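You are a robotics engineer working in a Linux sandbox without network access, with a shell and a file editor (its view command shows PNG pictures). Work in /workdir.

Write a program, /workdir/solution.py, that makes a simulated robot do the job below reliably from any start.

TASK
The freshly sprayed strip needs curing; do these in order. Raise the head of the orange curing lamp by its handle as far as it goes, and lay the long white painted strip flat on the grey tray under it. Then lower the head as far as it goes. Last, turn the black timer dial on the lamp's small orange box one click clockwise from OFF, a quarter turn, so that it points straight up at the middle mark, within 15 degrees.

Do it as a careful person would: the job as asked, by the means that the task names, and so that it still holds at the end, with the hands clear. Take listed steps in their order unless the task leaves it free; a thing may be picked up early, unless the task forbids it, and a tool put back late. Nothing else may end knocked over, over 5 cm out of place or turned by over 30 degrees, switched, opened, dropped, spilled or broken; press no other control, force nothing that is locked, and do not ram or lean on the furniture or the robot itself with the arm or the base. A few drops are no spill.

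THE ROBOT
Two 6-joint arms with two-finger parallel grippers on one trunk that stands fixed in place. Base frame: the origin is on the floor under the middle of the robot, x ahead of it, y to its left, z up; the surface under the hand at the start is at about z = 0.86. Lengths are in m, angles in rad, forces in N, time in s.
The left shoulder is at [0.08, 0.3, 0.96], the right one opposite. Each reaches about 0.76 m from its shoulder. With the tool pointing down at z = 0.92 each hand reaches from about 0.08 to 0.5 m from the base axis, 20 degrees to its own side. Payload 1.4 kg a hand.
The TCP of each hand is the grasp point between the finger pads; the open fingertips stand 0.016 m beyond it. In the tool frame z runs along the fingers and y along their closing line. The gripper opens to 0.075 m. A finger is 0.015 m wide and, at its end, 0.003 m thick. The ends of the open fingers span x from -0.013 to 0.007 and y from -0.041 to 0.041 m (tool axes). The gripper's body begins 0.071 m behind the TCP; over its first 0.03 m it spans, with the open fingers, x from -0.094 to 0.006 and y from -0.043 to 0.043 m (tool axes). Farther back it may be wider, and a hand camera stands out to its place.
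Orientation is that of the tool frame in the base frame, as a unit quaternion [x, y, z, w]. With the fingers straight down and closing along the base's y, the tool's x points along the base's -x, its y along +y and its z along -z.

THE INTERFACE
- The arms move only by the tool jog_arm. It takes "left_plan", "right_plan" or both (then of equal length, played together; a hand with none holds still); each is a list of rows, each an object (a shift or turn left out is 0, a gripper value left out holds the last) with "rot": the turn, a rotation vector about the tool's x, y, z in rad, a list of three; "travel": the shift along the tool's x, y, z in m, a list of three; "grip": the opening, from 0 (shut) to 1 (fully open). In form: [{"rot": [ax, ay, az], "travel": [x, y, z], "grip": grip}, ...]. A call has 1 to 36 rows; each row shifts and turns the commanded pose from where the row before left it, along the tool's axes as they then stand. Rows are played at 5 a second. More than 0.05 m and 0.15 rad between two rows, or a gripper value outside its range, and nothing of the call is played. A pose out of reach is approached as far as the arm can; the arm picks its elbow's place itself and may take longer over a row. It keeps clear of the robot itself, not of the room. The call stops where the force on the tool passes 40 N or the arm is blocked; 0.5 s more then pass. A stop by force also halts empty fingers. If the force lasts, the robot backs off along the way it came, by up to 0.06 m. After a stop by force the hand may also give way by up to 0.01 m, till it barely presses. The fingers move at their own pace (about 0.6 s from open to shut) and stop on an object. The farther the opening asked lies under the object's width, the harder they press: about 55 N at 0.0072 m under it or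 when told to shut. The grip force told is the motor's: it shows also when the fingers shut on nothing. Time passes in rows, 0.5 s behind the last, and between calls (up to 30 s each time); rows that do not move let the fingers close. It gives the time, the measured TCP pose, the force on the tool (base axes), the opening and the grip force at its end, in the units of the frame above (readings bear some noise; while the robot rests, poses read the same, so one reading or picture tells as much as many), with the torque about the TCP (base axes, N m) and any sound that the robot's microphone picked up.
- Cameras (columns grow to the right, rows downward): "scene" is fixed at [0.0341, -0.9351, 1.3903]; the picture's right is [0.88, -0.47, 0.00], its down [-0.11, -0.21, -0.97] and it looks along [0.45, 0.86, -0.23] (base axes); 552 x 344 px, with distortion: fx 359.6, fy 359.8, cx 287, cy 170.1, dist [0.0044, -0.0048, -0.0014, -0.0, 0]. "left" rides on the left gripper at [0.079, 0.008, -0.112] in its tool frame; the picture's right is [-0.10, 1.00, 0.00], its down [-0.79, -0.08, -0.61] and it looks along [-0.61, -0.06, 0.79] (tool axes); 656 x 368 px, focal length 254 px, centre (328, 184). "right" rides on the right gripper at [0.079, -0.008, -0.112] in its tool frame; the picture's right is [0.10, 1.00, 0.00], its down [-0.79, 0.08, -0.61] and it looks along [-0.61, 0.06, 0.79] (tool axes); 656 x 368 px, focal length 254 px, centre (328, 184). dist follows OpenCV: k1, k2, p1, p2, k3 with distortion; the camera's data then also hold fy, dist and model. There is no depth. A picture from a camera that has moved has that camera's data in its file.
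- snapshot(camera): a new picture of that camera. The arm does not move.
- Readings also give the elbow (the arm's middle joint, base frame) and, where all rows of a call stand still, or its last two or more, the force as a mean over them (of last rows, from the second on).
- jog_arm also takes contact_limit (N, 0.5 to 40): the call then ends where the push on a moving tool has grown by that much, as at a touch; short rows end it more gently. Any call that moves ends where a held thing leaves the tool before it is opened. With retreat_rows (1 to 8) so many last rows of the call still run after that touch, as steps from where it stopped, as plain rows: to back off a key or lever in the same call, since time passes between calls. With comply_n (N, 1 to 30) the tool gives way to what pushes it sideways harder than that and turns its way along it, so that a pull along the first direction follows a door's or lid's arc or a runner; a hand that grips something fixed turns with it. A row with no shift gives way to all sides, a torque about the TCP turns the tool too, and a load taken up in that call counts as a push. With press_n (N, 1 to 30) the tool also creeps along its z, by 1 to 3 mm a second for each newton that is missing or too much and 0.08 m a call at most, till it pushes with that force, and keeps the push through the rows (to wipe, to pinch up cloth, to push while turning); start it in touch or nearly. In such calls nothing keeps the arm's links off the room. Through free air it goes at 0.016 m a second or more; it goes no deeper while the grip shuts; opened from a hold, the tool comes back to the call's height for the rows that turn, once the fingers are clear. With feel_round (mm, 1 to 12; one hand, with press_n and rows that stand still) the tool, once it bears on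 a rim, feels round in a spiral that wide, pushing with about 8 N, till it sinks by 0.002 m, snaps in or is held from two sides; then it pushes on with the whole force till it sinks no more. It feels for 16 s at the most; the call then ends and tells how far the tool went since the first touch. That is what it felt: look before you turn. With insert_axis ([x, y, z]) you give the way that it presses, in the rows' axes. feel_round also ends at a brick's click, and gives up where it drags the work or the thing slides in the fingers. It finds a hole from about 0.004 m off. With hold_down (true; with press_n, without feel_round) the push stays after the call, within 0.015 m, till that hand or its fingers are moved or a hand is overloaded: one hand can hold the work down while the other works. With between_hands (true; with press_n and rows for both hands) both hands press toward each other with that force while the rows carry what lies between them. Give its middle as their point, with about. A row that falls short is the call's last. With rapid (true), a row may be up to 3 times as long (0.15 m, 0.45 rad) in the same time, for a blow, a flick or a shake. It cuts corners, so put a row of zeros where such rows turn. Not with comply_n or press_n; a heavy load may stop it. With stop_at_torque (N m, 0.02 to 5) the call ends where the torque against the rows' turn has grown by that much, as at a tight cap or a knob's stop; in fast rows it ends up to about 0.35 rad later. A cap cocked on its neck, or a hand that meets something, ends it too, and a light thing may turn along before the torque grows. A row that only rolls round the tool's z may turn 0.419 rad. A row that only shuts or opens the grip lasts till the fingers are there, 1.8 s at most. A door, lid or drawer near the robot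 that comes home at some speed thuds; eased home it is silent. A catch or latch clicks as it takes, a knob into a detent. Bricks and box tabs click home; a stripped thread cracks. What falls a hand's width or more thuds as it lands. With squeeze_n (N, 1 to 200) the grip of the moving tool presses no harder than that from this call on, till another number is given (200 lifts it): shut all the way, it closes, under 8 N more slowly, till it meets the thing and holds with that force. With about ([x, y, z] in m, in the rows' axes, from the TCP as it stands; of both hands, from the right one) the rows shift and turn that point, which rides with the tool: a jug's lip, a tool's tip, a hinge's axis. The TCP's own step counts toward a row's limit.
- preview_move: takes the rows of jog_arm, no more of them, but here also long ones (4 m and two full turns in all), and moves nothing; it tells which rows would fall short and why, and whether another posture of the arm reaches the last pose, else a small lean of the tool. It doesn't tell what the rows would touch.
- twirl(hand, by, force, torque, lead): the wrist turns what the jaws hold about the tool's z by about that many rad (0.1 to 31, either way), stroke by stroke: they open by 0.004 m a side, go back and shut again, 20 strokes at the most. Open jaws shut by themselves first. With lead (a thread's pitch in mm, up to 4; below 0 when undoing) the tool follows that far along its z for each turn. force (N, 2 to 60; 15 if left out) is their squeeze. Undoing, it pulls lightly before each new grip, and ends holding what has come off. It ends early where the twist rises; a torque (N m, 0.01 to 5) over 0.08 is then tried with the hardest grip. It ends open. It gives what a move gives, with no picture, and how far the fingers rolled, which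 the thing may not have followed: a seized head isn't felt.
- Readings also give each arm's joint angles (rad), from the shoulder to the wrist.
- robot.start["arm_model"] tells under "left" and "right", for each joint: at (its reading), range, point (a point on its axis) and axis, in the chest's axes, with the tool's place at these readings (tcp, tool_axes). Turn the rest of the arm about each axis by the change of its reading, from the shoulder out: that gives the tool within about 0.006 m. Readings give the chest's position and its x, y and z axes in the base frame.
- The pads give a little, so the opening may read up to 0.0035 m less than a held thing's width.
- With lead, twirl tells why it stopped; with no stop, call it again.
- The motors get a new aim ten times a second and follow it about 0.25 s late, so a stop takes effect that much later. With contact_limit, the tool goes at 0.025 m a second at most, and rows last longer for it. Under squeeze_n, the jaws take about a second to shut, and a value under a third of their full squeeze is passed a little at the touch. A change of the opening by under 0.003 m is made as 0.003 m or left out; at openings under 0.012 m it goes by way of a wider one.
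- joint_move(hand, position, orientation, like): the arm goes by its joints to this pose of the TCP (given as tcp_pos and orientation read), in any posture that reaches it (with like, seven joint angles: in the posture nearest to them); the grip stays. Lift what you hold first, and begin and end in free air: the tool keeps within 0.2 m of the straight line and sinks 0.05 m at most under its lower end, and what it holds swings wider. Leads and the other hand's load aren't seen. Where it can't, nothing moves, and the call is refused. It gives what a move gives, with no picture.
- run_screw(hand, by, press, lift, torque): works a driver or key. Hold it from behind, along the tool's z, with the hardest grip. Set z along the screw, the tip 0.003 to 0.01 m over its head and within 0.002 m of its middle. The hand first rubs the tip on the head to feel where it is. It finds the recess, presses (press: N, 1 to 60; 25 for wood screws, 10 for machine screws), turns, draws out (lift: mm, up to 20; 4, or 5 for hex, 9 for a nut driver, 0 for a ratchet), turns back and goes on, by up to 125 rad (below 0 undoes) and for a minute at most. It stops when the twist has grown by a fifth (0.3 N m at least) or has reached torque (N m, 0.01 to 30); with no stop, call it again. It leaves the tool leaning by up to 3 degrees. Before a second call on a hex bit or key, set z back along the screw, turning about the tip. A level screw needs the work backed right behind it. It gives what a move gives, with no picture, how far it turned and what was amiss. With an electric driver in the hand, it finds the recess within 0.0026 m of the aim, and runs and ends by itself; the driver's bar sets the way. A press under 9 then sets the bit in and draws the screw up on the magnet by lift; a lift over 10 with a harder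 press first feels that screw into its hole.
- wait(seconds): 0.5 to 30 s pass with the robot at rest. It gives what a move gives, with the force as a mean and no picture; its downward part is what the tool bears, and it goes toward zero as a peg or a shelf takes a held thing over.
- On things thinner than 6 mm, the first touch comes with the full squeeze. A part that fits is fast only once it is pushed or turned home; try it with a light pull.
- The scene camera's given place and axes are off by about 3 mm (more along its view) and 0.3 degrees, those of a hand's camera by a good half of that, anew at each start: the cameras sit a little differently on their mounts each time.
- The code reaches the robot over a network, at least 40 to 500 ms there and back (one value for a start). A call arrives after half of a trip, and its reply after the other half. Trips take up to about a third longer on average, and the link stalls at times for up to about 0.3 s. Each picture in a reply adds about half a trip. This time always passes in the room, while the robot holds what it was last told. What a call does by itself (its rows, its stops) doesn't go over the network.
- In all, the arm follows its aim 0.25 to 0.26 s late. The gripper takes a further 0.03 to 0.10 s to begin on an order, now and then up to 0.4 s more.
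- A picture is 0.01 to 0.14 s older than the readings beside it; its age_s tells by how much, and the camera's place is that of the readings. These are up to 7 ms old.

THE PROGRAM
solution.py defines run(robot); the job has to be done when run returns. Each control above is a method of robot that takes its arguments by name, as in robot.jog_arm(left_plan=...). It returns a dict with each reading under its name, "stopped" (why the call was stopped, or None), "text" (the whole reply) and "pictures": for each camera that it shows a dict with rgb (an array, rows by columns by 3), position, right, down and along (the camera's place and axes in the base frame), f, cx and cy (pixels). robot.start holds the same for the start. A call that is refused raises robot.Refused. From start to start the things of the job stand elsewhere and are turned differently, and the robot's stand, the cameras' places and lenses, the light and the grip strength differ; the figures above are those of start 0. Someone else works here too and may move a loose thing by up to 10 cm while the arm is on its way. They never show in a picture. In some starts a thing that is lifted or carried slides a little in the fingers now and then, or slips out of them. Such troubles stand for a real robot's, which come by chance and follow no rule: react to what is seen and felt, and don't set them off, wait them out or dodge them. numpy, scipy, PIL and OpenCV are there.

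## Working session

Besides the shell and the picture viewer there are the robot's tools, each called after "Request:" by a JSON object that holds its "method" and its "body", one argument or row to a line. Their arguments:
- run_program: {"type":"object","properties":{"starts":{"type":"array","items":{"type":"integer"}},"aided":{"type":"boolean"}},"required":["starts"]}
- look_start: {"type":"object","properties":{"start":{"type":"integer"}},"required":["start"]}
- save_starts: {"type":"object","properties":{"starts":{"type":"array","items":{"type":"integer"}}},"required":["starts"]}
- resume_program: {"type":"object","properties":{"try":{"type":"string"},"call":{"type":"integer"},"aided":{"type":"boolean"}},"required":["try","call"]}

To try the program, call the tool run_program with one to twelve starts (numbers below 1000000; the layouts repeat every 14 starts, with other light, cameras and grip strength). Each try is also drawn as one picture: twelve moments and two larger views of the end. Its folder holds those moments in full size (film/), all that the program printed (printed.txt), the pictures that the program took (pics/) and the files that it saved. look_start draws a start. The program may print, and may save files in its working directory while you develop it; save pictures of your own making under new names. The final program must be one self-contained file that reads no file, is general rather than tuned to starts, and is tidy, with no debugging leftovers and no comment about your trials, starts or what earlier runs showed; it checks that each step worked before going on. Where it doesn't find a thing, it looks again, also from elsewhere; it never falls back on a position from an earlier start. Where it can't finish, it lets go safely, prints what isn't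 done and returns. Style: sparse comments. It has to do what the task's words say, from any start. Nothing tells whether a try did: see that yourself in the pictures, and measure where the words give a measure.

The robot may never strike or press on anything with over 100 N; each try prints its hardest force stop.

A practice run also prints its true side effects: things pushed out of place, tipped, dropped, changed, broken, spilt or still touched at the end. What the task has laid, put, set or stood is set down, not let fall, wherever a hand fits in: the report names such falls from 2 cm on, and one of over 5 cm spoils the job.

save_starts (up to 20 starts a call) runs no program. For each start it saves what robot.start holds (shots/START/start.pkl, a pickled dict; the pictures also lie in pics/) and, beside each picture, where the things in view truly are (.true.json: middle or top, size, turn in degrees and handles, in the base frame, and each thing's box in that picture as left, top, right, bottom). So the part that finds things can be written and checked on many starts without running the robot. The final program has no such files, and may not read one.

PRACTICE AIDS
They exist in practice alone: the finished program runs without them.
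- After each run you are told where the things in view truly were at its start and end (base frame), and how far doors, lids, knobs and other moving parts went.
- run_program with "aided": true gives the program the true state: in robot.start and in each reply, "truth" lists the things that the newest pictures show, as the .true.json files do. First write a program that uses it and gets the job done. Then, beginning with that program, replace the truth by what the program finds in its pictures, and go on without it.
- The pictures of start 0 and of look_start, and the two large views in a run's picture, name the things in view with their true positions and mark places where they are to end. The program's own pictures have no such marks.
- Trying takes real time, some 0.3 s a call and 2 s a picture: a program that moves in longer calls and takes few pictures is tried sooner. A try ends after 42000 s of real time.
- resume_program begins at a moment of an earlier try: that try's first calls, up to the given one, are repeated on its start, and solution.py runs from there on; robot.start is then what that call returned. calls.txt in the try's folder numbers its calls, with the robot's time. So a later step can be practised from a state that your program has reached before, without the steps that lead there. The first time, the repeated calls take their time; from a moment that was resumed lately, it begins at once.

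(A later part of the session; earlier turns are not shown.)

```bash
cd /workdir/dev && cat src/c_arm.py
```

```text
def hand_shape(opening, sign):
    """Balls (centre, radius) that cover the hand, in the tool frame."""
    finger = [[.003, 0, .012], [-.005, 0, .012], [.004, .001, -.005], [-.017, 0, -.005],
              [.004, .007, -.028], [-.033, .002, -.028], [.004, .013, -.04], [.004, .02, -.052],
              [-.025, .02, -.055], [-.055, .02, -.06], [.004, .02, -.07], [-.03, .02, -.07],
              [-.066, .02, -.07]]
    balls = [[x, side * (y + opening / 2), z, .004] for x, y, z in finger for side in (1, -1)]
    balls += [[x, y, -.086, .018] for x in (-.01, -.044, -.078) for y in (-.028, 0, .028)]
    balls += [[-.044, 0, -.125, .042], [.086, sign * .008, -.121, .03], [.035, 0, -.12, .02]]
    return np.array(balls)


class Arm:
    """One arm. Poses are true poses in the lamp's frame unless they are called readings."""

    def __init__(self, robot, side, belief):
        self.robot, self.side, self.belief, self.reply = robot, side, belief, robot.start
        self.sign = 1 if side == "left" else -1
        points = apply(frame(robot.start["chest position"]),
                       np.array(robot.start["arm_model"][side]["point"]))
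        self.base = vec(points[0, 0], points[0, 1], points[1, 2])
        self.aim, self.load, self.adrift = self.reading(), 0, False
        points, axes, _ = self.posture(self.aim)
        self.lever = np.cross(axes, place_of(self.aim) - points)
        belief.reset(side + " joints", np.radians([0, .25, .3, .4, 0, 0]),
                     np.radians([.9, 1.1, 1.1, 3, 1.8, 3.5]))
        belief.reset(side + " shift", 0, [.003] * 3)
        belief.reset(side + " camera", 0, [.0015] * 3 + [.003] * 3)

    def reading(self):
        turn = Rotation.from_quat(self.reply[self.side + "_orientation"])
        return frame(self.reply[self.side + "_tcp_pos"], turn.as_rotvec())

    def opening(self):
        return self.reply[self.side + "_grip_width"]

    def force(self):
        return np.array(self.reply[self.side + "_contact_force"])

    def lookout(self, yaw=0, tilt=30):
        """A reading close to the shoulder and short of the bench, from which the work is seen."""
        return tool(self.base + [.23, -.05 * self.sign, .12], yaw, tilt)

    def posture(self, pose):
        """Points and axes of the six joints, and about how far the pose is within reach."""
        x, y, z = (pose[..., :3, i] for i in range(3))
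        wrist = pose[..., :3, :3] @ WRIST + place_of(pose)
        out = unit((wrist - self.base) * [1, 1, 0])
        side = np.cross(UP, out)
        link = unit(z - dot(z, side)[..., None] * side)
        shoulder, knuckle = self.base + .02 * out, wrist - WRIST_LINK * link
        span, way = norm(knuckle - shoulder, axis=-1, keepdims=True), unit(knuckle - shoulder)
        along = (UPPER_ARM ** 2 - FOREARM ** 2 + span ** 2) / (2 * span)
        height = np.sqrt(np.maximum(UPPER_ARM ** 2 - along ** 2, 0))
        elbow = shoulder + along * way + height * np.cross(way, side)
        swivel, forearm = np.cross(link, side), unit(knuckle - elbow)
        bend = np.arctan2(dot(np.cross(forearm, link), side), dot(forearm, link))
        roll = np.arctan2(dot(y, swivel), -dot(x, swivel))
        slack = np.min([.51 - span[..., 0], span[..., 0] - .12, .15 * (1.78 - bend),
                        .15 * (bend + 1.29), .15 * (2.05 - np.abs(roll)),
                        .15 * (np.arccos(np.abs(dot(z, side))) - .15), dot(wrist - self.base, out) - .05], 0)
        points = np.stack(np.broadcast_arrays(self.base, shoulder, elbow, knuckle, wrist, wrist), -2)
        return points, np.stack(np.broadcast_arrays(UP, side, side, side, swivel, z), -2), slack

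    def skewed(self, pose, offsets):
        points, axes, _ = self.posture(pose)
        for i in reversed(range(6)):
            point = points[..., i, :]
            turn = frame(point, axes[..., i, :] * offsets[..., i, None])
            turn[..., :3, 3] -= dot(turn[..., :3, :3], point[..., None, :])
            pose = turn @ pose
        return pose

    def actual(self, reading, x):
        joints, shift, play = (x[..., self.belief.slots[name]]
                               for name in (self.side + " joints", self.side + " shift", "play"))
        moved = frame(shift + play[..., 6:] - joints @ self.lever)
        return inv(self.belief.pose("lamp", x)) @ moved @ self.skewed(reading, joints + play[..., :6])

    def unshifted(self):
        joints, shift = self.belief[self.side + " joints"], self.belief[self.side + " shift"]
        return frame(joints @ self.lever - shift) @ self.belief.pose("lamp")

    def reading_for(self, pose):
        return self.skewed(self.unshifted() @ pose, -self.belief[self.side + " joints"])

    def pose_for(self, reading):
        return inv(self.unshifted()) @ self.skewed(reading, self.belief[self.side + " joints"])

    def pose(self):
        return self.pose_for(self.reading())

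    def slack(self, poses):
        return np.minimum(self.posture(self.reading_for(poses))[2],
                          self.posture(self.unshifted() @ poses)[2])

    def give(self, readings, lean=0):
        """How far each joint yields for each newton that the hand pushes upward with, and `lean`
        times that outward."""
        points, axes, _ = self.posture(readings)
        push = UP + lean * np.cross(axes[..., 1:2, :], UP)
        return dot(np.cross(axes, place_of(readings)[..., None, :] - points), push) / STIFFNESS

    def straining(self, poses, force, lean=0):
        """The command under which the hand, held at these poses, pushes upward with this force."""
        readings = self.reading_for(poses)
        return self.skewed(readings, force * self.give(readings, lean))

    def clearances(self, poses, opening=OPENING, ignore=()):
        """For each solid, how far hand, wrist and forearm stay from it."""
        hand = hand_shape(opening, self.sign)
        points, axes, _ = self.posture(self.unshifted() @ poses)
        elbow, knuckle, wrist = (points[..., i, :] for i in (2, 3, 4))
        arm = [wrist, wrist + .06 * axes[..., 4, :]]
        arm += [knuckle + share * (elbow - knuckle) for share in (0, .2, .4, .6, .8, 1)]
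        arm = apply(inv(self.unshifted()), np.stack(arm, -2))
        balls = np.concatenate([apply(poses, hand[:, :3]), arm], -2)
        radii = np.r_[hand[:, 3], [.04] * 8]
        gaps = [distance(balls, box) for name, box in self.belief.solids().items() if name not in ignore]
        if "strip" not in ignore and self.belief.knows("strip"):
            gaps.append(distance(apply(inv(self.belief.pose("strip")), balls), STRIP))
        return (np.array(gaps) - radii).min(-1)

    def risk(self, poses, opening=OPENING, ignore=(), scale=.007):
        return (peril(self.clearances(poses, opening, ignore), scale).sum(0)
                + peril(self.slack(poses), .004))

    def feasible(self, poses, opening=OPENING, ignore=()):
        return self.clearances(poses, opening, ignore).min() > 0 and self.slack(poses).min() > 0

    def play(self, rows, **options):
        for first in range(0, len(rows), 36):
            self.reply = self.robot.jog_arm(**{self.side + "_plan": rows[first:first + 36]}, **options)
            if self.reply["stopped"]:
                self.aim, self.adrift = self.reading(), True
                return False
        return True

    def steer(self, readings, step=.035, turn=.12, **options):
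        """Lead the commanded pose through these readings. False if the arm was stopped."""
        rows = []
        for goal in readings:
            change = inv(self.aim) @ goal
            count = int(max(norm(place_of(change)) / step, norm(rotvec_of(change)) / turn)) + 1
            for pose in between(self.aim, goal, np.arange(1, count + 1) / count):
                change, self.aim = inv(self.aim) @ pose, pose
                rows.append({"travel": place_of(change).tolist(), "rot": rotvec_of(change).tolist()})
        self.aim = frame(place_of(self.aim), rotvec_of(self.aim))
        return self.play(rows + [{}], **options)

    def regain(self):
        """A stop moves the commanded pose; in free air this makes it known again."""
        if self.adrift:
            self.reply = self.robot.joint_move(
                hand=self.side, position=self.reply[self.side + "_tcp_pos"],
                orientation=self.reply[self.side + "_orientation"],
                like=self.reply[self.side + "_joint angles"])
            self.aim, self.adrift = self.reading(), False

    def move(self, poses, **options):
        return self.steer(self.straining(np.reshape(poses, (-1, 4, 4)), self.load), **options)

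    def shift(self, way, **options):
        return self.steer([frame(self.belief.pose("lamp")[:3, :3] @ way) @ self.aim], **options)

    def travel(self, goal):
        """Go through free air by way of two points chosen to keep clear of everything."""
        self.regain()
        start, opening = self.pose(), self.opening()

        def route(v):
            v = v.reshape(-1, 2, 4)
            vias = start @ frame(rotvec=v[..., 3:] * rotvec_of(inv(start) @ goal))
            vias[..., :3, 3] = v[..., :3]
            stops = np.stack(np.broadcast_arrays(start, vias[:, 0], vias[:, 1], goal), 1)
            return between(stops[:, :-1], stops[:, 1:], np.arange(1, 7) / 6).reshape(len(v), -1, 4, 4)

        def cost(v):
            poses = route(v)
            before = np.concatenate([np.broadcast_to(start, poses[:, :1].shape), poses[:, :-1]], 1)
            steps = norm((poses - before)[..., :3, :] * [.1, .1, .1, 1], axis=(-2, -1))
            return dot(steps, 1 + 30 * self.risk(poses, opening, scale=.012)) + 5 * dot(steps, steps)

        guess = np.c_[place_of(between(start, goal, [1 / 3, 2 / 3])), [1 / 3, 2 / 3]].ravel()
        if self.risk(route(guess), opening, scale=.012).max() > .1:
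            guess = minimise(cost, guess, [.06, .06, .06, .2] * 2, 8, 80)
        return self.move(route(guess)[0, 5::6])

    def park(self, yaw=0, tilt=30):
        self.travel(self.pose_for(self.lookout(yaw, tilt)))

    def miss(self, pose):
        wanted, reading = self.reading_for(pose), self.reading()
        return place_of(wanted) - place_of(reading), rotvec_of(wanted @ inv(reading))

    def nudge(self, pose, spare=0, **options):
        """Shift the command by what the hand lacks to be at the pose, sparing a small error in
        height. False if the hand does not follow."""
        miss, twist = self.miss(pose)
        miss[2] *= abs(miss[2]) > spare
        aim = frame(rotvec=twist) @ self.aim
        aim[:3, 3] = place_of(self.aim) + miss
        if norm(place_of(aim) - place_of(self.reading_for(pose))) > .045 + .01 * self.load:
            self.adrift = True
            return False
        return self.steer([aim], **options)

    def settle(self, pose, across=.0015, height=.0035):
        """Nudge until the soft joints have really brought the hand to the pose."""
        for _ in range(7):
            miss, twist = self.miss(pose)
            if norm(miss[:2]) < across and abs(miss[2]) < height and norm(twist) < 12 * across:
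                return True
            if not self.nudge(pose, height / 2):
                return False
        return norm(self.miss(pose)[0] / [across, across, height]) < 2

    def bear(self, pose):
        """Correct the load that the commands allow for, from how far the hand hangs under the pose."""
        for _ in range(3):
            sag = self.miss(pose)[0][2]
            if -.006 < sag < .003:
                return
            self.load += .8 * sag / dot(self.give(self.reading()) ** 2, STIFFNESS)
            self.load = np.clip(self.load, 0, 6)
            self.move(pose)

    def grip(self, opening, **options):
        return self.play([{"grip": opening / OPENING}, {}, {}], **options)

    def look(self):
        return Picture(self, self.robot.snapshot(camera=self.side)["pictures"][self.side])
```

```bash
cd /workdir/dev && cat src/d_job.py; cat src/hook.py; cat src/x4.py; cat build.py
```

```text
def lying(v, floor):
    """The strip's pose for (x, y, yaw) when it is level with its underside at this height."""
    return frame(vec(v[..., 0], v[..., 1], floor + STRIP[1, 2]), v[..., 2:3] * UP)


def tip_depth(tilt):
    return .017 * np.cos(np.radians(tilt)) + .008 * np.sin(np.radians(tilt))


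def hold_at(offset, tilt):
    """The hand in the strip's frame, taking it by its bare sides."""
    return tool(vec(offset - .005, 0, STRIP[0, 2] + .003 + tip_depth(tilt)), 0, tilt)


def dial_grip(angle, back=0):
    """The hand on the dial's bar at this angle, slanted so that it stays clear of the bench."""
    return frame(DIAL_FACE, vec(np.radians(angle - 90), 0, 0)) @ tool((-.005 - back, 0, .006), 0, 55)


def grip_risk(arm, strip, hold):
    """The risk of coming down on the strip with the open hand."""
    ignore = UNDERFOOT + ("tray",) * bool(strip[..., 2, 3].mean() > TRAY[1, 2])
    poses = np.array([raised(strip @ hold, height) for height in (0, HOVER)])
    return arm.risk(poses, ignore=ignore, scale=.005).sum(0)


class Job:
    def __init__(self, robot):
        self.robot, self.belief = robot, Belief()
        self.belief.reset("lamp", 0, [1] * 4)
        self.belief.reset("head", HEAD_TRAVEL / 2, [.035])
        self.belief.reset("strip", 0, [1] * 6)
        self.belief.reset("bench", TRAY[0, 0] - .1, [.03])
        self.belief.reset("mixer", (TRAY[0, 0] - .03, TIMER[1, 1] + .26), [.04] * 2)
        self.belief.reset("play", 0, [.001] * 9)
        self.left, self.right = Arm(robot, "left", self.belief), Arm(robot, "right", self.belief)

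    def survey(self):
        for arm in (self.left, self.right):
            Picture(arm, self.robot.start["pictures"][arm.side]).fit("fingers")
            arm.steer([frame((0, 0, .03)) @ arm.aim, frame((-.08, 0, .04)) @ arm.aim, arm.lookout()])
        height = self.right.base[2] - .1
        for yaw, tilt in ((0, 30), (20, 35), (-20, 35), (45, 35), (0, 50), (-40, 30)):
            self.right.steer([self.right.lookout(yaw, tilt)])
            picture = self.right.look()
            if picture.find_lamp(height):
                picture.fit("bench")
                return
        raise Unfinished("the lamp was not found")

    def handle_height(self):
        return HANDLE[:, 2].mean() - self.belief["head"][0]

    def see_head(self):
        picture = self.right.look()
        return picture.fit("lamp") and picture.fit("head")

    def find_head(self):
        for y, z, tilt in ((0, .32, 60), (-.06, .28, 65), (.06, .26, 55), (0, .34, 70)):
            self.right.travel(tool((-.26, y, z), 0, tilt))
            if self.see_head():
                return
        raise Unfinished("the lamp head was not found")

    def handle_grip(self, end):
        """The wrist is soft, so the hand is swung sideways to give the load a short lever; the
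        elbow is kept bent, as a straight one makes the force reading unsteady."""
        arm = self.right
        heights = np.array([[self.handle_height()], [end]])

        def grips(v, back=0):
            pose = tool(vec(HANDLE[0, 0] + .007 - back, v[..., 0], heights), 0, v[..., 2], -90)
            return pose @ frame(rotvec=np.radians(vec(0, v[..., 1], 0)))

        def cost(v):
            poses = grips(v)
            readings = arm.reading_for(poses)
            strained = arm.straining(poses, 35 if end > heights[0, 0] else -20)
            span = norm(arm.posture(readings)[0][..., 3, :] - arm.base, axis=-1).max(0)
            return (300 * np.abs(arm.give(readings)).max((0, 2)) + 2 * peril(.53 - span, .03)
                    + arm.risk(poses[0], .03, ("handle",), .004) + peril(arm.slack(poses[1]), .004)
                    + peril(arm.slack(grips(v, .04)[0]) + .005, .004)
                    + peril(arm.posture(strained)[2].min(0) + .005, .004)
                    + peril(.04 - np.abs(v[:, 0]), .003))

        return grips(minimise(cost, (0, 40, 95), (.015, 12, 6))[None])[0, 0]

    def heave(self, grip, end, first, last):
        """One even stroke: take up the force `first`, go to the stop with up to `last`, ease off."""
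        arm = self.right
        here = at_height(grip, arm.pose()[2, 3])
        there = at_height(grip, end + .008 * np.sign(last))
        rows = int(min(16, 3 + abs(there[2, 3] - here[2, 3]) / .006))
        shares = np.r_[np.arange(1, rows + 1) / rows, 1]
        poses = [*[here] * 8, *between(here, there, shares), *[at_height(grip, end)] * 6]
        forces = np.r_[np.linspace(0, first, 9)[1:], first + (last - first) * shares,
                       np.linspace(last, 0, 7)[1:]]
        arm.steer(arm.straining(np.array(poses), forces[:, None], LEAN), step=.045)
        arm.move(at_height(grip, arm.pose()[2, 3]))
        return abs(arm.pose()[2, 3] - end) < .005

    def move_head(self, slide, forces):
        arm, end = self.right, HANDLE[:, 2].mean() - slide
        forces = iter(forces)
        arm.grip(.045)
        self.find_head()
        for _ in range(4):
            grip = self.handle_grip(end)
            arm.travel(frame((-.05, 0, 0)) @ grip)
            self.see_head()
            grip = at_height(grip, self.handle_height())
            arm.settle(frame((-.035, 0, 0)) @ grip, .003, .004)
            arm.move(grip, step=.015)
            arm.settle(grip, .002, .003)
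            arm.grip(0)
            if .008 < arm.opening() < .022:
                any(self.heave(grip, end, *pair) for pair in forces)
            arm.grip(.045)
            self.belief.reset("head", HANDLE[:, 2].mean() - arm.pose()[2, 3], [.012])
            self.belief.loosen("lamp", (.002, .002, 0, .01))
            arm.shift((-.055, 0, 0))
            if not self.see_head():
                self.find_head()
            if abs(self.belief["head"][0] - slide) < .004:
                return arm.park()
        raise Unfinished("the lamp head does not go to its stop")

    def strip_risk(self, poses):
        """How near the strip comes to things, and its middle to the edge of the bench."""
        rim, solids = apply(poses, STRIP_RIM), self.belief.solids()
        edge = solids.pop("bench")[0, 0]
        gaps = np.array([distance(rim, box).min(-1) for box in solids.values()])
        return peril(gaps, .005).sum(0) + peril(poses[..., 0, 3] - edge - .008, .005)

    def plan_carry(self, arm):
        """Choose the grip and where to set the strip down: on the tray by the right hand, and by
        the left, which cannot reach the tray, on the bench in front of it."""
        onto_tray, edge = arm is self.right, self.belief["bench"][0]
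        floor, heading = TRAY[1, 2] * onto_tray, -arm.sign * np.pi / 2
        turned = frame(rotvec=np.pi * UP)

        def cost(v, strip):
            hold, goal = hold_at(v[:, 0], v[:, 1]), lying(v[:, 2:], floor)
            total = (grip_risk(arm, strip, hold) + grip_risk(arm, goal, hold)
                     + self.strip_risk(raised(goal, LIFT)) + (v[:, 0] / .06) ** 2
                     + peril(.115 - np.abs(v[:, 0]), .003) + peril(37 - v[:, 1], 2) + peril(v[:, 1] - 10, 4))
            if onto_tray:
                skew = heading - v[:, 4]
                return (total + np.abs(v[:, 2]) / .08 + 3 * peril(v[:, 2] - TRAY[0, 0] - .012, .008)
                        + ((v[:, 3] + .5 * v[:, 2] * skew) / .02) ** 2 + (skew / .2) ** 2)
            return (total + grip_risk(self.right, goal @ turned, hold_at(0, 27))
                    + peril(v[:, 2] - edge - .015, .007) + (v[:, 3] - .1) ** 2 / .02
                    + ((v[:, 4] - heading) / .15) ** 2)

        plans = []
        for strip in (self.belief.pose("strip"), self.belief.pose("strip") @ turned):
            guess = (0, 30, -.07, 0, heading - .2) if onto_tray else (0, 27, edge + .04, .12, heading)
            v = minimise(lambda v: cost(v, strip), guess, (.04, 5, .025, .02, .15), 12, 100)
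            plans.append((cost(v[None], strip)[0], strip, hold_at(v[0], v[1]), lying(v[2:], floor)))
        _, strip, hold, goal = min(plans, key=lambda plan: plan[0])
        return (strip, hold, goal) if grip_risk(arm, strip, hold) + grip_risk(arm, goal, hold) < 4 else None

    def plan_route(self, arm, hold, start, goal):
        """Level poses of the strip, low over bench and tray, from above `start` to above `goal`."""
        floor = max(start[2, 3], goal[2, 3]) - STRIP[1, 2] + LIFT
        start, goal = (np.r_[place_of(p)[:2], np.arctan2(p[1, 0], p[0, 0])] for p in (start, goal))
        weights = np.array([np.interp(np.arange(21), np.arange(0, 21, 5), k) for k in np.eye(5)]).T

        def route(v):
            stops = np.c_[np.tile(start, (len(v), 1)), v, np.tile(goal, (len(v), 1))]
            return weights @ stops.reshape(-1, 5, 3)

        def cost(v):
            path = route(v)
            poses, steps = lying(path, floor), norm(np.diff(path, axis=1) * [1, 1, .14], axis=-1)
            risk = self.strip_risk(poses) + arm.risk(poses @ hold, .066, UNDERFOOT, .005)
            return dot(steps, 1 + 10 * (risk[:, 1:] + risk[:, :-1])) + 10 * dot(steps, steps)

        lane = (self.belief["bench"][0] + DIAL[0, 0]) / 2 - .02
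        guesses = np.array([start + np.array(shares) * (goal - start) for shares in (
            [[.25] * 3, [.5] * 3, [.75] * 3], [[0, .7, .3], [.2, 1, .7], [.6, 1, 1]],
            [[.7, 0, .4], [1, .15, .9], [1, .6, 1]])])
        guesses[2, 1:, 0] = lane
        guess = guesses.reshape(3, 9)[cost(guesses.reshape(3, 9)).argmin()]
        best = minimise(cost, guess, [.015, .03, .12] * 3, 12, 80)
        return lying(route(best[None])[0], floor)

    def see_strip(self, arm):
        picture = arm.look()
        picture.fit("lamp")
        self.belief.loosen("strip", (.002, .002, 0, .01, 0, 0))
        return picture.fit("strip", 20, .75)

    def nearer_first(self):
        past_timer = self.belief.knows("strip") and self.belief["strip"][1] < TIMER[0, 1]
        return (self.right, self.left) if past_timer else (self.left, self.right)

    def find_strip(self):
        for yaw, tilt in ((0, 30), (30, 35), (-25, 30), (15, 15), (50, 35)):
            for arm in self.nearer_first():
                arm.park(-arm.sign * yaw, tilt)
                picture = arm.look()
                if picture.fit("lamp") and arm is self.left:
                    picture.fit("mixer")
                if picture.find_strip():
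                    return
        raise Unfinished("the strip was not found")

    def take_strip(self, arm, strip, hold):
        """Close the hand on the strip, looking again on the way down. Returns where it lay."""
        arm.grip(OPENING)
        arm.travel(raised(strip @ hold, .07))
        for _ in range(4):
            if not self.see_strip(arm):
                return None
            seen = self.belief.pose("strip")
            seen = seen @ frame(rotvec=np.pi * UP * (dot(seen[:3, 0], strip[:3, 0]) < 0))
            change, strip = np.abs(apply(seen, STRIP) - apply(strip, STRIP)).max(), seen
            hover = raised(strip @ hold, HOVER)
            if change < .002 and norm(arm.miss(hover)[0] * [1, 1, .4]) < .0025:
                break
            if change > .02 or not arm.settle(hover):
                return None
        for height in (.018, .009, .001):
            if not arm.nudge(raised(strip @ hold, height)):
                return None
        if not arm.settle(strip @ hold, .0025, .004):
            return None
        arm.grip(0)
        return strip if self.holds_strip(arm) else None

    def holds_strip(self, arm):
        return abs(arm.opening() - 2 * STRIP[1, 1]) < .006

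    def carry_strip(self, arm, strip, hold, goal):
        strip = self.take_strip(arm, strip, hold)
        if strip is not None:
            route = self.plan_route(arm, hold, strip, goal) @ hold
            arm.load = STRIP_WEIGHT
            for poses in np.split(route, [1, 6, 11, 16]):
                if (not arm.move(poses, step=.02) or not self.holds_strip(arm)
                        or norm(arm.miss(poses[-1])[0][:2]) > .02):
                    break
                arm.bear(poses[-1])
            else:
                arm.settle(route[-1], .003, .007)
            self.set_down(arm, hold)
        arm.grip(OPENING)
        arm.shift((0, 0, HOVER + .005), step=.012)
        arm.park()

    def set_down(self, arm, hold):
        strip, arm.load = arm.pose() @ inv(hold), 0
        spot = np.r_[strip[:2, 3], np.arctan2(strip[1, 0], strip[0, 0])]
        over_tray = (distance(apply(strip, STRIP_RIM) * [1, 1, 0], TRAY) <= 0).any()
        rest = lying(spot, TRAY[1, 2] * over_tray)
        self.belief.reset("strip", (*place_of(rest), spot[2], 0, 0), [.005] * 6)
        if self.holds_strip(arm):
            arm.move(raised(rest @ hold, -.003), step=.006)

    def skew(self):
        """How far the strip is turned from lying along the lamp head."""
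        return np.pi / 2 - self.belief["strip"][3] % np.pi

    def push_strip(self):
        """The right hand cannot carry the strip far onto the tray, so two fingertips slide it on.
        They are set off toward the end that trails, which squares it up."""
        arm = self.right

        def fingertips(x, y):
            return tool((x - tip_depth(90 - PUSH_TILT), y, TRAY[1, 2] + .005 + tip_depth(PUSH_TILT)), 0, PUSH_TILT)

        def behind():
            (x, y), skew = self.belief["strip"][:2], self.skew()
            return fingertips(x - STRIP[1, 1] - .09 * abs(skew) - .015,
                              y + STRIP[1, 1] * skew - np.clip(.15 * skew, -.028, .028))

        arm.grip(OPENING)
        arm.travel(raised(behind(), .06))
        if self.see_strip(arm):
            start = behind()
            end = fingertips(-STRIP[1, 1], start[1, 3])
            arm.move(raised(start, .01))
            arm.settle(start, .003, .003)
            steps = int(abs(end[0, 3] - start[0, 3]) / .02) + 1
            for pose in between(start, end, np.arange(1, steps + 1) / steps):
                if not arm.nudge(pose, step=.008) or norm(arm.miss(pose)[0]) > .015:
                    break
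            arm.move(frame((-.03, 0, .01)) @ arm.pose())
        arm.park()

    def strip_within(self, area):
        """Whether the strip lies flat on the tray, inside this half length and half width."""
        rim = apply(self.belief.pose("strip"), corners(STRIP)[::2])
        return (np.abs(rim[:, :2]) < area).all() and np.abs(rim[:, 2] - TRAY[1, 2]).max() < .004

    def lay_strip(self):
        for _ in range(14):
            self.find_strip()
            (x, y), skew = self.belief["strip"][:2], self.skew()
            short = self.strip_within(np.inf) and x < -.015 and abs(skew) < .6
            if short and abs(y + .5 * x * skew) < .016 and abs(skew) < .1 - 3.5 * x:
                self.push_strip()
            elif self.strip_within(CURED_AREA - .003):
                return
            else:
                for arm in self.nearer_first():
                    plan = self.plan_carry(arm)
                    if plan:
                        self.carry_strip(arm, *plan)
                        break
                else:
                    if not short:
                        break
                    self.push_strip()
        self.find_strip()
        if not self.strip_within(CURED_AREA + .025):
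            raise Unfinished("the strip does not lie on the tray under the head")

    def read_dial(self):
        arm = self.left
        arm.grip(OPENING)
        for back, turn in ((.05, 90), (.08, 70), (.035, 80), (.12, 90)):
            arm.travel(dial_grip(turn, back))
            picture = arm.look()
            angle = picture.pointer() if picture.fit("lamp", least=.5) else None
            if angle is not None:
                return angle
        raise Unfinished("the timer's pointer was not seen")

    def set_timer(self):
        arm = self.left
        for _ in range(4):
            angle = self.read_dial()
            if abs(angle - 90) < 8:
                return arm.park()
            # Near the robot the wrist cannot roll all the way back; the closing jaws make up for it.
            angle += min(range(15), key=lambda turn: turn / 15 + peril(arm.slack(dial_grip(angle + turn, .03))))
            arm.grip(.036)
            arm.travel(dial_grip(angle, .03))
            arm.look().fit("lamp", 10, .5)
            arm.settle(dial_grip(angle, .03), .002, .003)
            arm.nudge(dial_grip(angle), step=.008)
            arm.settle(dial_grip(angle), .002, .003)
            arm.grip(0)
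            if .006 < arm.opening() < .02:
                arm.move(dial_grip(np.linspace(angle, 90, 19)[1:]))
                arm.settle(dial_grip(90), .003, .004)
            arm.grip(.036)
            arm.shift((-.04, 0, 0), step=.012)
        raise Unfinished("the timer does not point at the middle mark")


def run(robot):
    job = Job(robot)
    steps = [("find the lamp", job.survey),
             ("raise the lamp head", lambda: job.move_head(0, RAISING)),
             ("lay the strip on the tray", job.lay_strip),
             ("lower the lamp head", lambda: job.move_head(HEAD_TRAVEL, LOWERING)),
             ("set the timer", job.set_timer)]
    try:
        while steps:
            steps[0][1]()
            steps.pop(0)
    except (Unfinished, robot.Refused) as reason:
        print(f"Stopped: {reason}. Not done: {', '.join(name for name, _ in steps)}.")


# ---- development hook
import pickle, time
np.set_printoptions(precision=1, suppress=True, linewidth=170)
_OUT = open('dev.txt', 'w'); say = print
def print(*a): say(*a, file=_OUT); _OUT.flush()
LOG = []; PICS = []; VERB = 1
def TRUTH(rep): return {t['name']: t for t in rep.get('truth') or []}
_play = Arm.play
def play(self, rows, **o):
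    aim = self.aim
    r = _play(self, rows, **o)
    now = self.reading()
    LOG.append(dict(side=self.side, aim=aim, rep={k: v for k, v in self.reply.items() if k != 'pictures'}, o=o))
    if VERB or not r:
        print(' ', self.side[0], 't%.1f' % self.reply['time_s'], 'n%d' % len(rows), 'at', place_of(self.pose()) * 1000, 'lag', (place_of(now) - place_of(aim)) * 1000,
              np.degrees(rotvec_of(now @ inv(aim))), 'F', self.force(), 'w%.1f' % (self.opening() * 1000), (self.reply['stopped'] or '')[:75], self.reply.get('sound') or '')
    return r
Arm.play = play
_init = Picture.__init__
def init(self, arm, shot):
    _init(self, arm, shot); self.dbg = []
    PICS.append((self, dict(side=arm.side, rep={k: v for k, v in arm.reply.items() if k != 'pictures'}, pic=shot, x=self.belief.x.copy(), cov=self.belief.cov.copy(), slots=self.belief.slots)))
Picture.__init__ = init
_fit = Picture.fit
def fit(self, part, *a, **k):
    n = len(self.dbg); r = _fit(self, part, *a, **k)
    d = self.dbg[-1] if len(self.dbg) > n else None
    v = self.belief[part] if part in self.belief.slots else self.belief[self.arm.side + ' camera'][:3]
    print('    pic', len(PICS) - 1, part, 'OK' if r else 'FAIL', d and 'q%.2f n%d s%.0f' % (d[2].mean(), len(d[2]), d[3]), v[:3] * 1000, np.degrees(v[3:]))
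    return r
Picture.fit = fit
def dump():
    for p, d in PICS: d['dbg'] = p.dbg
    pickle.dump(dict(log=LOG, pics=[d for _, d in PICS]), open('log.pkl', 'wb'))
for nm in('find_strip','take_strip','carry_strip','push_strip','plan_carry','plan_route','move_head','set_timer','read_dial','set_down','heave'):
    def wrap(f,nm=nm):
        def g(self,*a,**k):
            print('>>',nm);r=f(self,*a,**k)
            if nm=='plan_carry' and r: print('   hold',place_of(r[1])*1000,'tilt %.0f'%np.degrees(np.arccos(-r[1][2,2])),'goal',place_of(r[2])*1000,np.degrees(rotvec_of(r[2])))
            if nm=='read_dial': print('   dial',r)
            if nm=='take_strip' and r is None: print('   TAKE FAILED')
            return r
        return g
    setattr(Job,nm,wrap(getattr(Job,nm)))
_run=run
def run(robot):
    try: _run(robot)
    finally: dump()
import sys
d='/workdir/dev/src/'
mode=sys.argv[1]
s=''.join(open(d+n+'.py').read() for n in('a_base','b_vision','c_arm','d_job'))
if mode!='final':
    k="        surprise = (x - prior) @ information @ (x - prior)\n"
    assert k in s
    s=s.replace(k,k+"        self.dbg.append((part, pixels, agree, surprise))\n")
    s+=open(d+'hook.py').read()+open(d+mode+'.py').read()
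open('/workdir/solution.py','w').write(s)
compile(s,'solution.py','exec')
```

```bash
cd /workdir && ls runs | tail -8; cat runs/013_start11/dev.txt | cut -c1-190 | sed -n 1,140p
```

```text
009_start11
009_start2
010_start1
010_start12
011_start2
012_start2
013_start11
013_start9
    pic 0 fingers OK q0.96 n54 s1 [ 0.3  0.7 -0.7] []
  l t2.8 n10 at [ 291.7  250.9 1076.8] lag [-0.3  0.6 -2.3] [-0.2  0.5 -0.2] F [1.8 1.1 0.6] w75.0  
    pic 1 fingers OK q0.96 n54 s1 [ 0.7  0.1 -1. ] []
  r t5.6 n10 at [ 292.6 -249.4 1076.8] lag [ 0.6  1.2 -2.3] [0.1 0.7 0.3] F [-0.2 -1.2 -2.1] w75.0  
  r t6.6 n2 at [ 292.7 -249.3 1076.9] lag [ 0.7  1.3 -2.2] [0.1 0.7 0.3] F [ 0.  -0.9 -1.9] w75.0  
    pic 2 lamp OK q0.87 n186 s0 [ 694.7 -224.1  860.2] [-0.6]
    pic 2 bench OK q1.00 n71 s1 [-239.4] []
>> move_head
  r t10.1 n3 at [-400.   -30.9  214.9] lag [ 0.6  1.4 -1.9] [0.1 0.6 0. ] F [-0.2 -1.5 -2.3] w45.0  
  r t12.1 n7 at [-262.7    1.2  319.2] lag [-2.6  1.3 -0.8] [ 0.3  0.5 -0. ] F [-1.5 -1.4 -3.3] w45.0  
    pic 3 lamp OK q0.92 n118 s6 [ 689.5 -217.7  859. ] [0.4]
    pic 3 head OK q1.00 n68 s1 [55.1] []
  r t18.2 n16 at [-165.9  -15.9  341.3] lag [-0.9 -2.   1.4] [-0.2 -0.   0.1] F [-3.4 -2.6 -1.1] w45.0  
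    pic 4 lamp OK q0.93 n73 s1 [ 690.2 -217.   858.8] [0.5]
    pic 4 head OK q0.93 n30 s1 [54.9] []
  r t19.9 n2 at [-151.9  -11.4  343.4] lag [-2.9  0.5  2.7] [-0.2 -0.1  0.2] F [-4.8 -1.9 -0.9] w45.0  
  r t21.0 n2 at [-149.9  -13.6  340.7] lag [-2.7  0.8  3.3] [-0.1 -0.4  0.1] F [-3.3 -1.4  0.1] w45.0  
  r t22.4 n4 at [-120.   -14.9  342.6] lag [-5.  -1.   2.4] [ 0.2 -0.1 -0.3] F [-5.2 -1.8 -1.8] w45.0  
  r t23.4 n2 at [-114.9  -13.   339.6] lag [-4.9 -0.1  1.9] [ 0.2 -0.  -0.3] F [-6.8 -2.9 -1. ] w45.0  
  r t24.8 n3 at [-114.2  -12.7  340.1] lag [-4.2  0.2  2.4] [ 0.3 -0.6  0. ] F [-5.9 -2.9  0.3] w13.8  
>> heave
  r t28.1 n29 at [-115.1  -11.2  341.4] lag [ -0.3   2.6 -53.5] [ 0.3  2.  -0.5] F [-1.8 -0.4 -2.8] w13.8 stopped in row 14 (right hand): the force on the tool passed its limit at 4 
  r t29.1 n2 at [-114.6  -12.2  341.1] lag [ 0.4  1.7 -0.3] [-0.2 -0.1  0.2] F [ 1.4 -1.  -0.5] w13.8  
>> heave
  r t32.1 n29 at [-115.1  -11.3  344. ] lag [ -0.6   2.4 -51. ] [0.1 0.4 0.2] F [-0.3  0.  -3.4] w13.8 stopped in row 12 (right hand): the force on the tool passed its limit at 4 
  r t33.1 n2 at [-114.7  -11.8  343.9] lag [ 0.2  2.1 -0.1] [-0.1 -0.3  0.4] F [2.8 1.2 1.5] w13.8  
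>> heave
  r t35.9 n28 at [-115.2  -11.   348.3] lag [ -0.7   2.6 -46.7] [ 0.3 -0.6  0.5] F [-2.6 -0.1 -2.2] w13.8 stopped in row 11 (right hand): the force on the tool passed its limit at 4 
  r t36.9 n2 at [-114.6  -12.2  348.2] lag [ 0.3  1.6 -0.1] [ 0.  -0.5  0.4] F [ 1.2  0.6 -0.2] w13.8  
>> heave
  r t39.6 n28 at [-115.2  -10.8  350. ] lag [ -0.7   2.8 -45. ] [ 0.3 -0.6  0.5] F [-3.  -2.6 -4.2] w13.8 stopped in row 10 (right hand): the arm was blocked; the commanded pose is  
  r t40.6 n2 at [-114.5  -12.3  349.8] lag [ 0.5  1.5 -0.2] [ 0.1 -0.6  0.3] F [ 1.7  2.1 -2.7] w13.8  
>> heave
  r t43.3 n27 at [-115.1  -11.1  353.7] lag [ -0.6   2.6 -41.3] [ 0.3 -0.6  0.5] F [-2.3 -2.8 -4.2] w13.8 stopped in row 11 (right hand): the arm was blocked; the commanded pose is  
  r t44.3 n2 at [-114.7  -12.3  353.4] lag [ 0.2  1.6 -0.3] [ 0.2 -0.4  0.4] F [-0.5 -0.7 -2.1] w13.8  
>> heave
  r t46.9 n27 at [-115.7  -11.3  357.5] lag [ -1.1   2.4 -37.5] [ 0.3 -0.6  0.5] F [-1.3 -0.8 -3.4] w13.8 stopped in row 11 (right hand): the arm was blocked; the commanded pose is  
  r t47.9 n2 at [-114.7  -12.6  357.4] lag [ 0.3  1.3 -0.1] [ 0.2 -0.6  0.4] F [-2.6 -1.6 -3.6] w13.8  
>> heave
  r t50.6 n26 at [-115.3  -11.   363.5] lag [ -0.7   2.7 -31.5] [ 0.3 -0.7  0.6] F [-5.8 -5.5 -5.7] w13.8 stopped in row 11 (right hand): the force on the tool passed its limit at 4 
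  r t51.6 n2 at [-114.7  -12.4  363.1] lag [ 0.2  1.5 -0.4] [ 0.1 -0.5  0.5] F [-0.2 -0.7 -2.5] w13.8  
>> heave
  r t54.7 n25 at [-115.4  -11.3  373.6] lag [ -0.6   2.5 -21.3] [ 0.3 -0.7  0.9] F [-1.3 -2.2 -2.7] w13.8 stopped in row 12 (right hand): the force on the tool passed its limit at 4 
  r t55.7 n2 at [-114.8  -12.4  373.5] lag [ 0.1  1.5 -0.1] [ 0.1 -0.6  0.6] F [-3.5 -3.4 -3.8] w13.8  
>> heave
  r t58.3 n23 at [-116.   -11.7  382.4] lag [ -1.3   2.  -12.6] [ 0.1 -1.1  0.9] F [-1.7 -0.8 -2.8] w13.8 stopped in row 10 (right hand): the force on the tool passed its limit at 4 
  r t59.3 n2 at [-115.   -12.6  382.1] lag [-0.1  1.3 -0.3] [ 0.1 -0.7  0.7] F [-6.  -4.4 -4.7] w13.8  
>> heave
  r t62.0 n22 at [-115.8  -11.2  389.1] lag [-0.9  2.6 -5.8] [ 0.2 -0.7  1. ] F [-1.6 -4.3 -4.3] w13.8 stopped in row 11 (right hand): the force on the tool passed its limit at 4 
  r t63.0 n2 at [-114.9  -12.8  388.9] lag [ 0.1  1.  -0.2] [ 0.  -0.6  0.5] F [-6.5 -3.5 -4.9] w13.8  
>> heave
  r t65.6 n21 at [-116.3  -12.   395.5] lag [-1.4  1.8  0.5] [ 0.1 -1.   0.9] F [-3.9 -3.1 -6.1] w13.8 stopped in row 10 (right hand): the force on the tool passed its limit at 4 
  r t66.7 n2 at [-115.1  -12.6  394.9] lag [-0.2  1.3 -0.6] [ 0.2 -0.8  0.4] F [-6.9 -4.1 -4.7] w13.8  
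  r t68.1 n3 at [-115.2  -12.6  395.4] lag [-0.2  1.3 -0.1] [-0.  -0.3  0.4] F [-3.1 -2.  -1.7] w44.7  
  r t69.3 n3 at [-166.4  -14.   398.2] lag [ 3.1 -0.3  2.1] [-0.5 -0.3  0.5] F [4.8 2.1 1.7] w44.7  
    pic 5 lamp OK q0.91 n74 s0 [ 689.3 -216.6  858.7] [0.5]
    pic 5 head OK q0.97 n31 s1 [0.6] []
  r t76.2 n20 at [-401.   -33.3  217. ] lag [-0.7 -0.7  0.5] [-0.4  0.1  0.1] F [ 2.4 -0.3  2.8] w44.7  
>> find_strip
  l t77.6 n4 at [-392.4  471.6  218.4] lag [-0.7  0.6 -2.1] [-0.2  0.5 -0.3] F [-0.7  0.5 -0.9] w75.0  
    pic 6 lamp OK q0.82 n145 s2 [ 689.5 -218.9  859.2] [0.2]
    pic 6 mixer OK q0.82 n38 s1 [-175.6  605.6] []
    pic 6 strip OK q1.00 n82 s0 [ -2.2 433.2   9.5] [12.8 -0.   0. ]
>> plan_carry
   hold [-47.8   0.   12.1] tilt 34 goal [-206.6  114.     9.5] [  0.   0. -89.]
>> carry_strip
>> take_strip
  l t83.3 n3 at [-397.   472.7  213.8] lag [-0.6  0.6 -2. ] [-0.2  0.5 -0.3] F [ 0.3  0.1 -0.7] w75.0  
  l t87.1 n13 at [-51.5 421.6  89.4] lag [-2.6 -1.  -2. ] [-0.6 -0.5 -0.2] F [-12.7   3.3  -4.6] w75.0  
    pic 7 lamp FAIL None [ 689.3 -218.4  859.5] [0.3]
    pic 7 strip OK q0.73 n66 s26 [ -0.6 433.6   9.6] [13.2 -0.1 -0.1]
  l t89.0 n2 at [-54.1 424.4  56.1] lag [-9.9  0.8  3.1] [-0.4 -0.2 -0.4] F [-7.3  1.9 -0.8] w75.0  
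  l t89.8 n2 at [-52.6 424.   60.5] lag [-15.9   2.1  12.6] [-0.4 -0.5 -0.7] F [-1.1  0.4  1.1] w75.0  
  l t90.7 n2 at [-51.9 424.1  58.5] lag [-21.1   3.6  20.2] [-0.4 -0.8 -1. ] F [-0.6 -0.3  0. ] w75.0  
  l t91.5 n2 at [-52.4 423.9  52.1] lag [-26.5   4.9  21.3] [-0.2 -0.6 -1.3] F [0.5 0.4 1.2] w75.0  
  l t92.3 n2 at [-50.7 423.3  51.6] lag [-30.1   5.5  20.9] [-0.2 -0.8 -1.3] F [ 0.4 -0.4  0.3] w75.0  
  l t93.3 n2 at [-50.8 423.3  51.4] lag [-33.8   6.2  20.7] [-0.2 -0.9 -1.4] F [-1.9  0.6  0.2] w75.0  
  l t94.1 n2 at [-50.9 423.2  47.9] lag [-37.4   6.7  17.2] [-0.1 -0.7 -1.5] F [1.  0.8 0.6] w75.0  
   TAKE FAILED
  l t95.3 n3 at [-51.  423.2  47.7] lag [-37.5   6.7  17. ] [-0.1 -0.7 -1.5] F [0.1 0.  0.2] w75.0  
  l t96.2 n4 at [-51.6 423.   45.7] lag [-38.    6.5 -19. ] [-0.  -0.5 -1.4] F [ 2.8 -0.3 -1.4] w75.0  
  l t100.2 n14 at [-436.1  491.5  199.7] lag [-37.2  18.5 -19.1] [-0.3 -0.9 -1. ] F [3.7 1.  2.9] w75.0  
>> find_strip
  l t101.7 n4 at [-441.   490.7  194.8] lag [-41.9  17.7 -24.1] [-0.4 -0.3 -1.6] F [-1.4  0.4 -3. ] w75.0  
    pic 8 lamp OK q0.91 n123 s0 [ 691.8 -225.2  865.8] [-0.5]
    pic 8 mixer OK q0.97 n31 s0 [-175.5  605.8] []
    pic 8 strip OK q0.99 n82 s0 [ -2.  434.1   9.6] [12.8 -0.1  0. ]
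>> plan_carry
   hold [-62.6   0.   12. ] tilt 35 goal [-209.9  111.4    9.5] [  0.    0.  -88.3]
>> carry_strip
>> take_strip
  l t106.6 n3 at [-440.1  490.2  194.3] lag [-41.8  17.6 -23.8] [-0.4 -0.3 -1.6] F [-1.9  1.2 -2.1] w75.0  
  l t110.4 n13 at [-101.1  430.    83.5] lag [-37.9   9.7 -10.5] [-0.5 -1.5 -0.6] F [-6.7  2.5 -1.6] w75.0  
    pic 9 lamp FAIL None [ 691.6 -224.9  865.9] [-0.5]
    pic 9 strip FAIL q0.30 n82 s0 [ -2.  434.1   9.6] [12.8 -0.1  0. ]
   TAKE FAILED
  l t112.8 n3 at [-101.   429.9   83.4] lag [-37.8   9.6 -10.5] [-0.5 -1.5 -0.6] F [-6.3  1.6 -0.6] w75.0  
  l t114.2 n4 at [-99.6 430.  113.2] lag [-37.9  10.  -14.7] [-0.5 -1.4 -0.7] F [-6.9  2.4 -1.8] w75.0  
  l t117.7 n14 at [-435.5  490.7  199.2] lag [-37.4  18.1 -18.7] [-0.3 -0.5 -0.7] F [-1.1  0.8 -3.2] w75.0  
>> find_strip
  l t119.1 n4 at [-437.9  491.4  195.4] lag [-39.7  18.7 -22.6] [-0.2 -0.1 -1.4] F [-1.4  2.  -2.9] w75.0  
    pic 10 lamp OK q0.94 n126 s0 [ 691.6 -224.8  866. ] [-0.4]
    pic 10 mixer OK q0.97 n31 s0 [-175.3  605.3] []
    pic 10 strip OK q0.99 n82 s0 [ -1.8 433.9   9.5] [12.9 -0.1  0.1]
>> plan_carry
   hold [-63.2   0.   12. ] tilt 35 goal [-209.7  110.5    9.5] [  0.    0.  -88.2]
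>> carry_strip
>> take_strip
  l t124.0 n3 at [-437.6  491.1  195.5] lag [-39.6  18.6 -22.3] [-0.2 -0.1 -1.4] F [-1.3  1.7 -2.6] w75.0  
  l t127.7 n13 at [-102.7  429.6   81.1] lag [-38.9   9.7 -12.9] [-0.5 -1.3 -1. ] F [-7.   2.1 -2.3] w75.0  
    pic 11 lamp OK q0.73 n15 s1 [ 691.1 -224.8  866.1] [-0.4]
    pic 11 strip FAIL q0.33 n80 s19 [ -1.8 433.7   9.5] [12.8 -0.   0.1]
   TAKE FAILED
  l t130.2 n3 at [-101.5  430.7   81.3] lag [-38.8   9.7 -12.7] [-0.5 -1.3 -1. ] F [-6.   1.9 -1.4] w75.0  
  l t131.6 n4 at [-99.2 429.7 114.5] lag [-38.    9.1 -13.3] [-0.4 -1.3 -1. ] F [-5.8  0.4 -2.7] w75.0  
  l t135.0 n14 at [-431.8  491.8  198.5] lag [-34.3  19.3 -18.9] [-0.2 -1.  -0.8] F [ 1.9 -0.1  2.7] w75.0  
>> find_strip
  l t136.4 n4 at [-435.5  489.4  194.6] lag [-37.9  17.  -22.9] [-0.4 -0.1 -1.3] F [-0.3  2.2 -3.2] w75.0  
    pic 12 lamp OK q0.91 n126 s0 [ 691.1 -224.8  866.1] [-0.4]
    pic 12 mixer OK q0.97 n31 s0 [-175.1  604.7] []
    pic 12 strip OK q0.99 n82 s0 [ -2.1 433.8   9.6] [13.  -0.1 -0. ]
>> plan_carry
   hold [-62.   0.  12.] tilt 35 goal [-209.8  111.1    9.5] [  0.    0.  -88.3]
>> carry_strip
>> take_strip
  l t141.4 n3 at [-435.   489.3  194.6] lag [-37.8  17.  -22.6] [-0.3 -0.3 -1.4] F [-0.7  2.  -2.1] w75.0  
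  l t145.0 n13 at [-102.6  429.8   82.4] lag [-40.1  10.  -11.7] [-0.4 -1.1 -1. ] F [-11.9   2.8  -3.8] w75.0  
    pic 13 lamp FAIL q0.65 n17 s1 [ 691.1 -224.6  866.2] [-0.4]
    pic 13 strip FAIL q0.33 n82 s1 [ -2.1 433.8   9.6] [13.  -0.1 -0. ]
   TAKE FAILED
  l t147.5 n3 at [-102.7  429.4   82.8] lag [-40.2   9.6 -11.3] [-0.4 -1.1 -1. ] F [-7.1  1.8 -2.3] w75.0  
  l t148.9 n4 at [-101.3  429.7  115.8] lag [-40.3  10.2 -12.3] [-0.5 -1.2 -1. ] F [-6.5  1.8 -2.4] w75.0  
  l t151.9 n12 at [-433.   489.4  200.4] lag [-36.   17.2 -16.7] [-0.2 -0.9 -1. ] F [2.3 1.7 0.9] w75.0  
>> find_strip
  l t153.4 n4 at [-438.8  489.7  194. ] lag [-41.6  17.4 -23.4] [-0.3 -0.1 -1.5] F [-0.7  1.4 -2.6] w75.0  
    pic 14 lamp OK q0.92 n124 s0 [ 691.1 -224.6  866.2] [-0.4]
    pic 14 mixer OK q0.97 n31 s0 [-175.2  604.6] []
    pic 14 strip OK q0.98 n82 s0 [ -2.3 433.8   9.6] [12.9 -0.1 -0.1]
>> plan_carry
   hold [-61.3   0.   12. ] tilt 35 goal [-209.6  112.3    9.5] [  0.    0.  -88.3]
```

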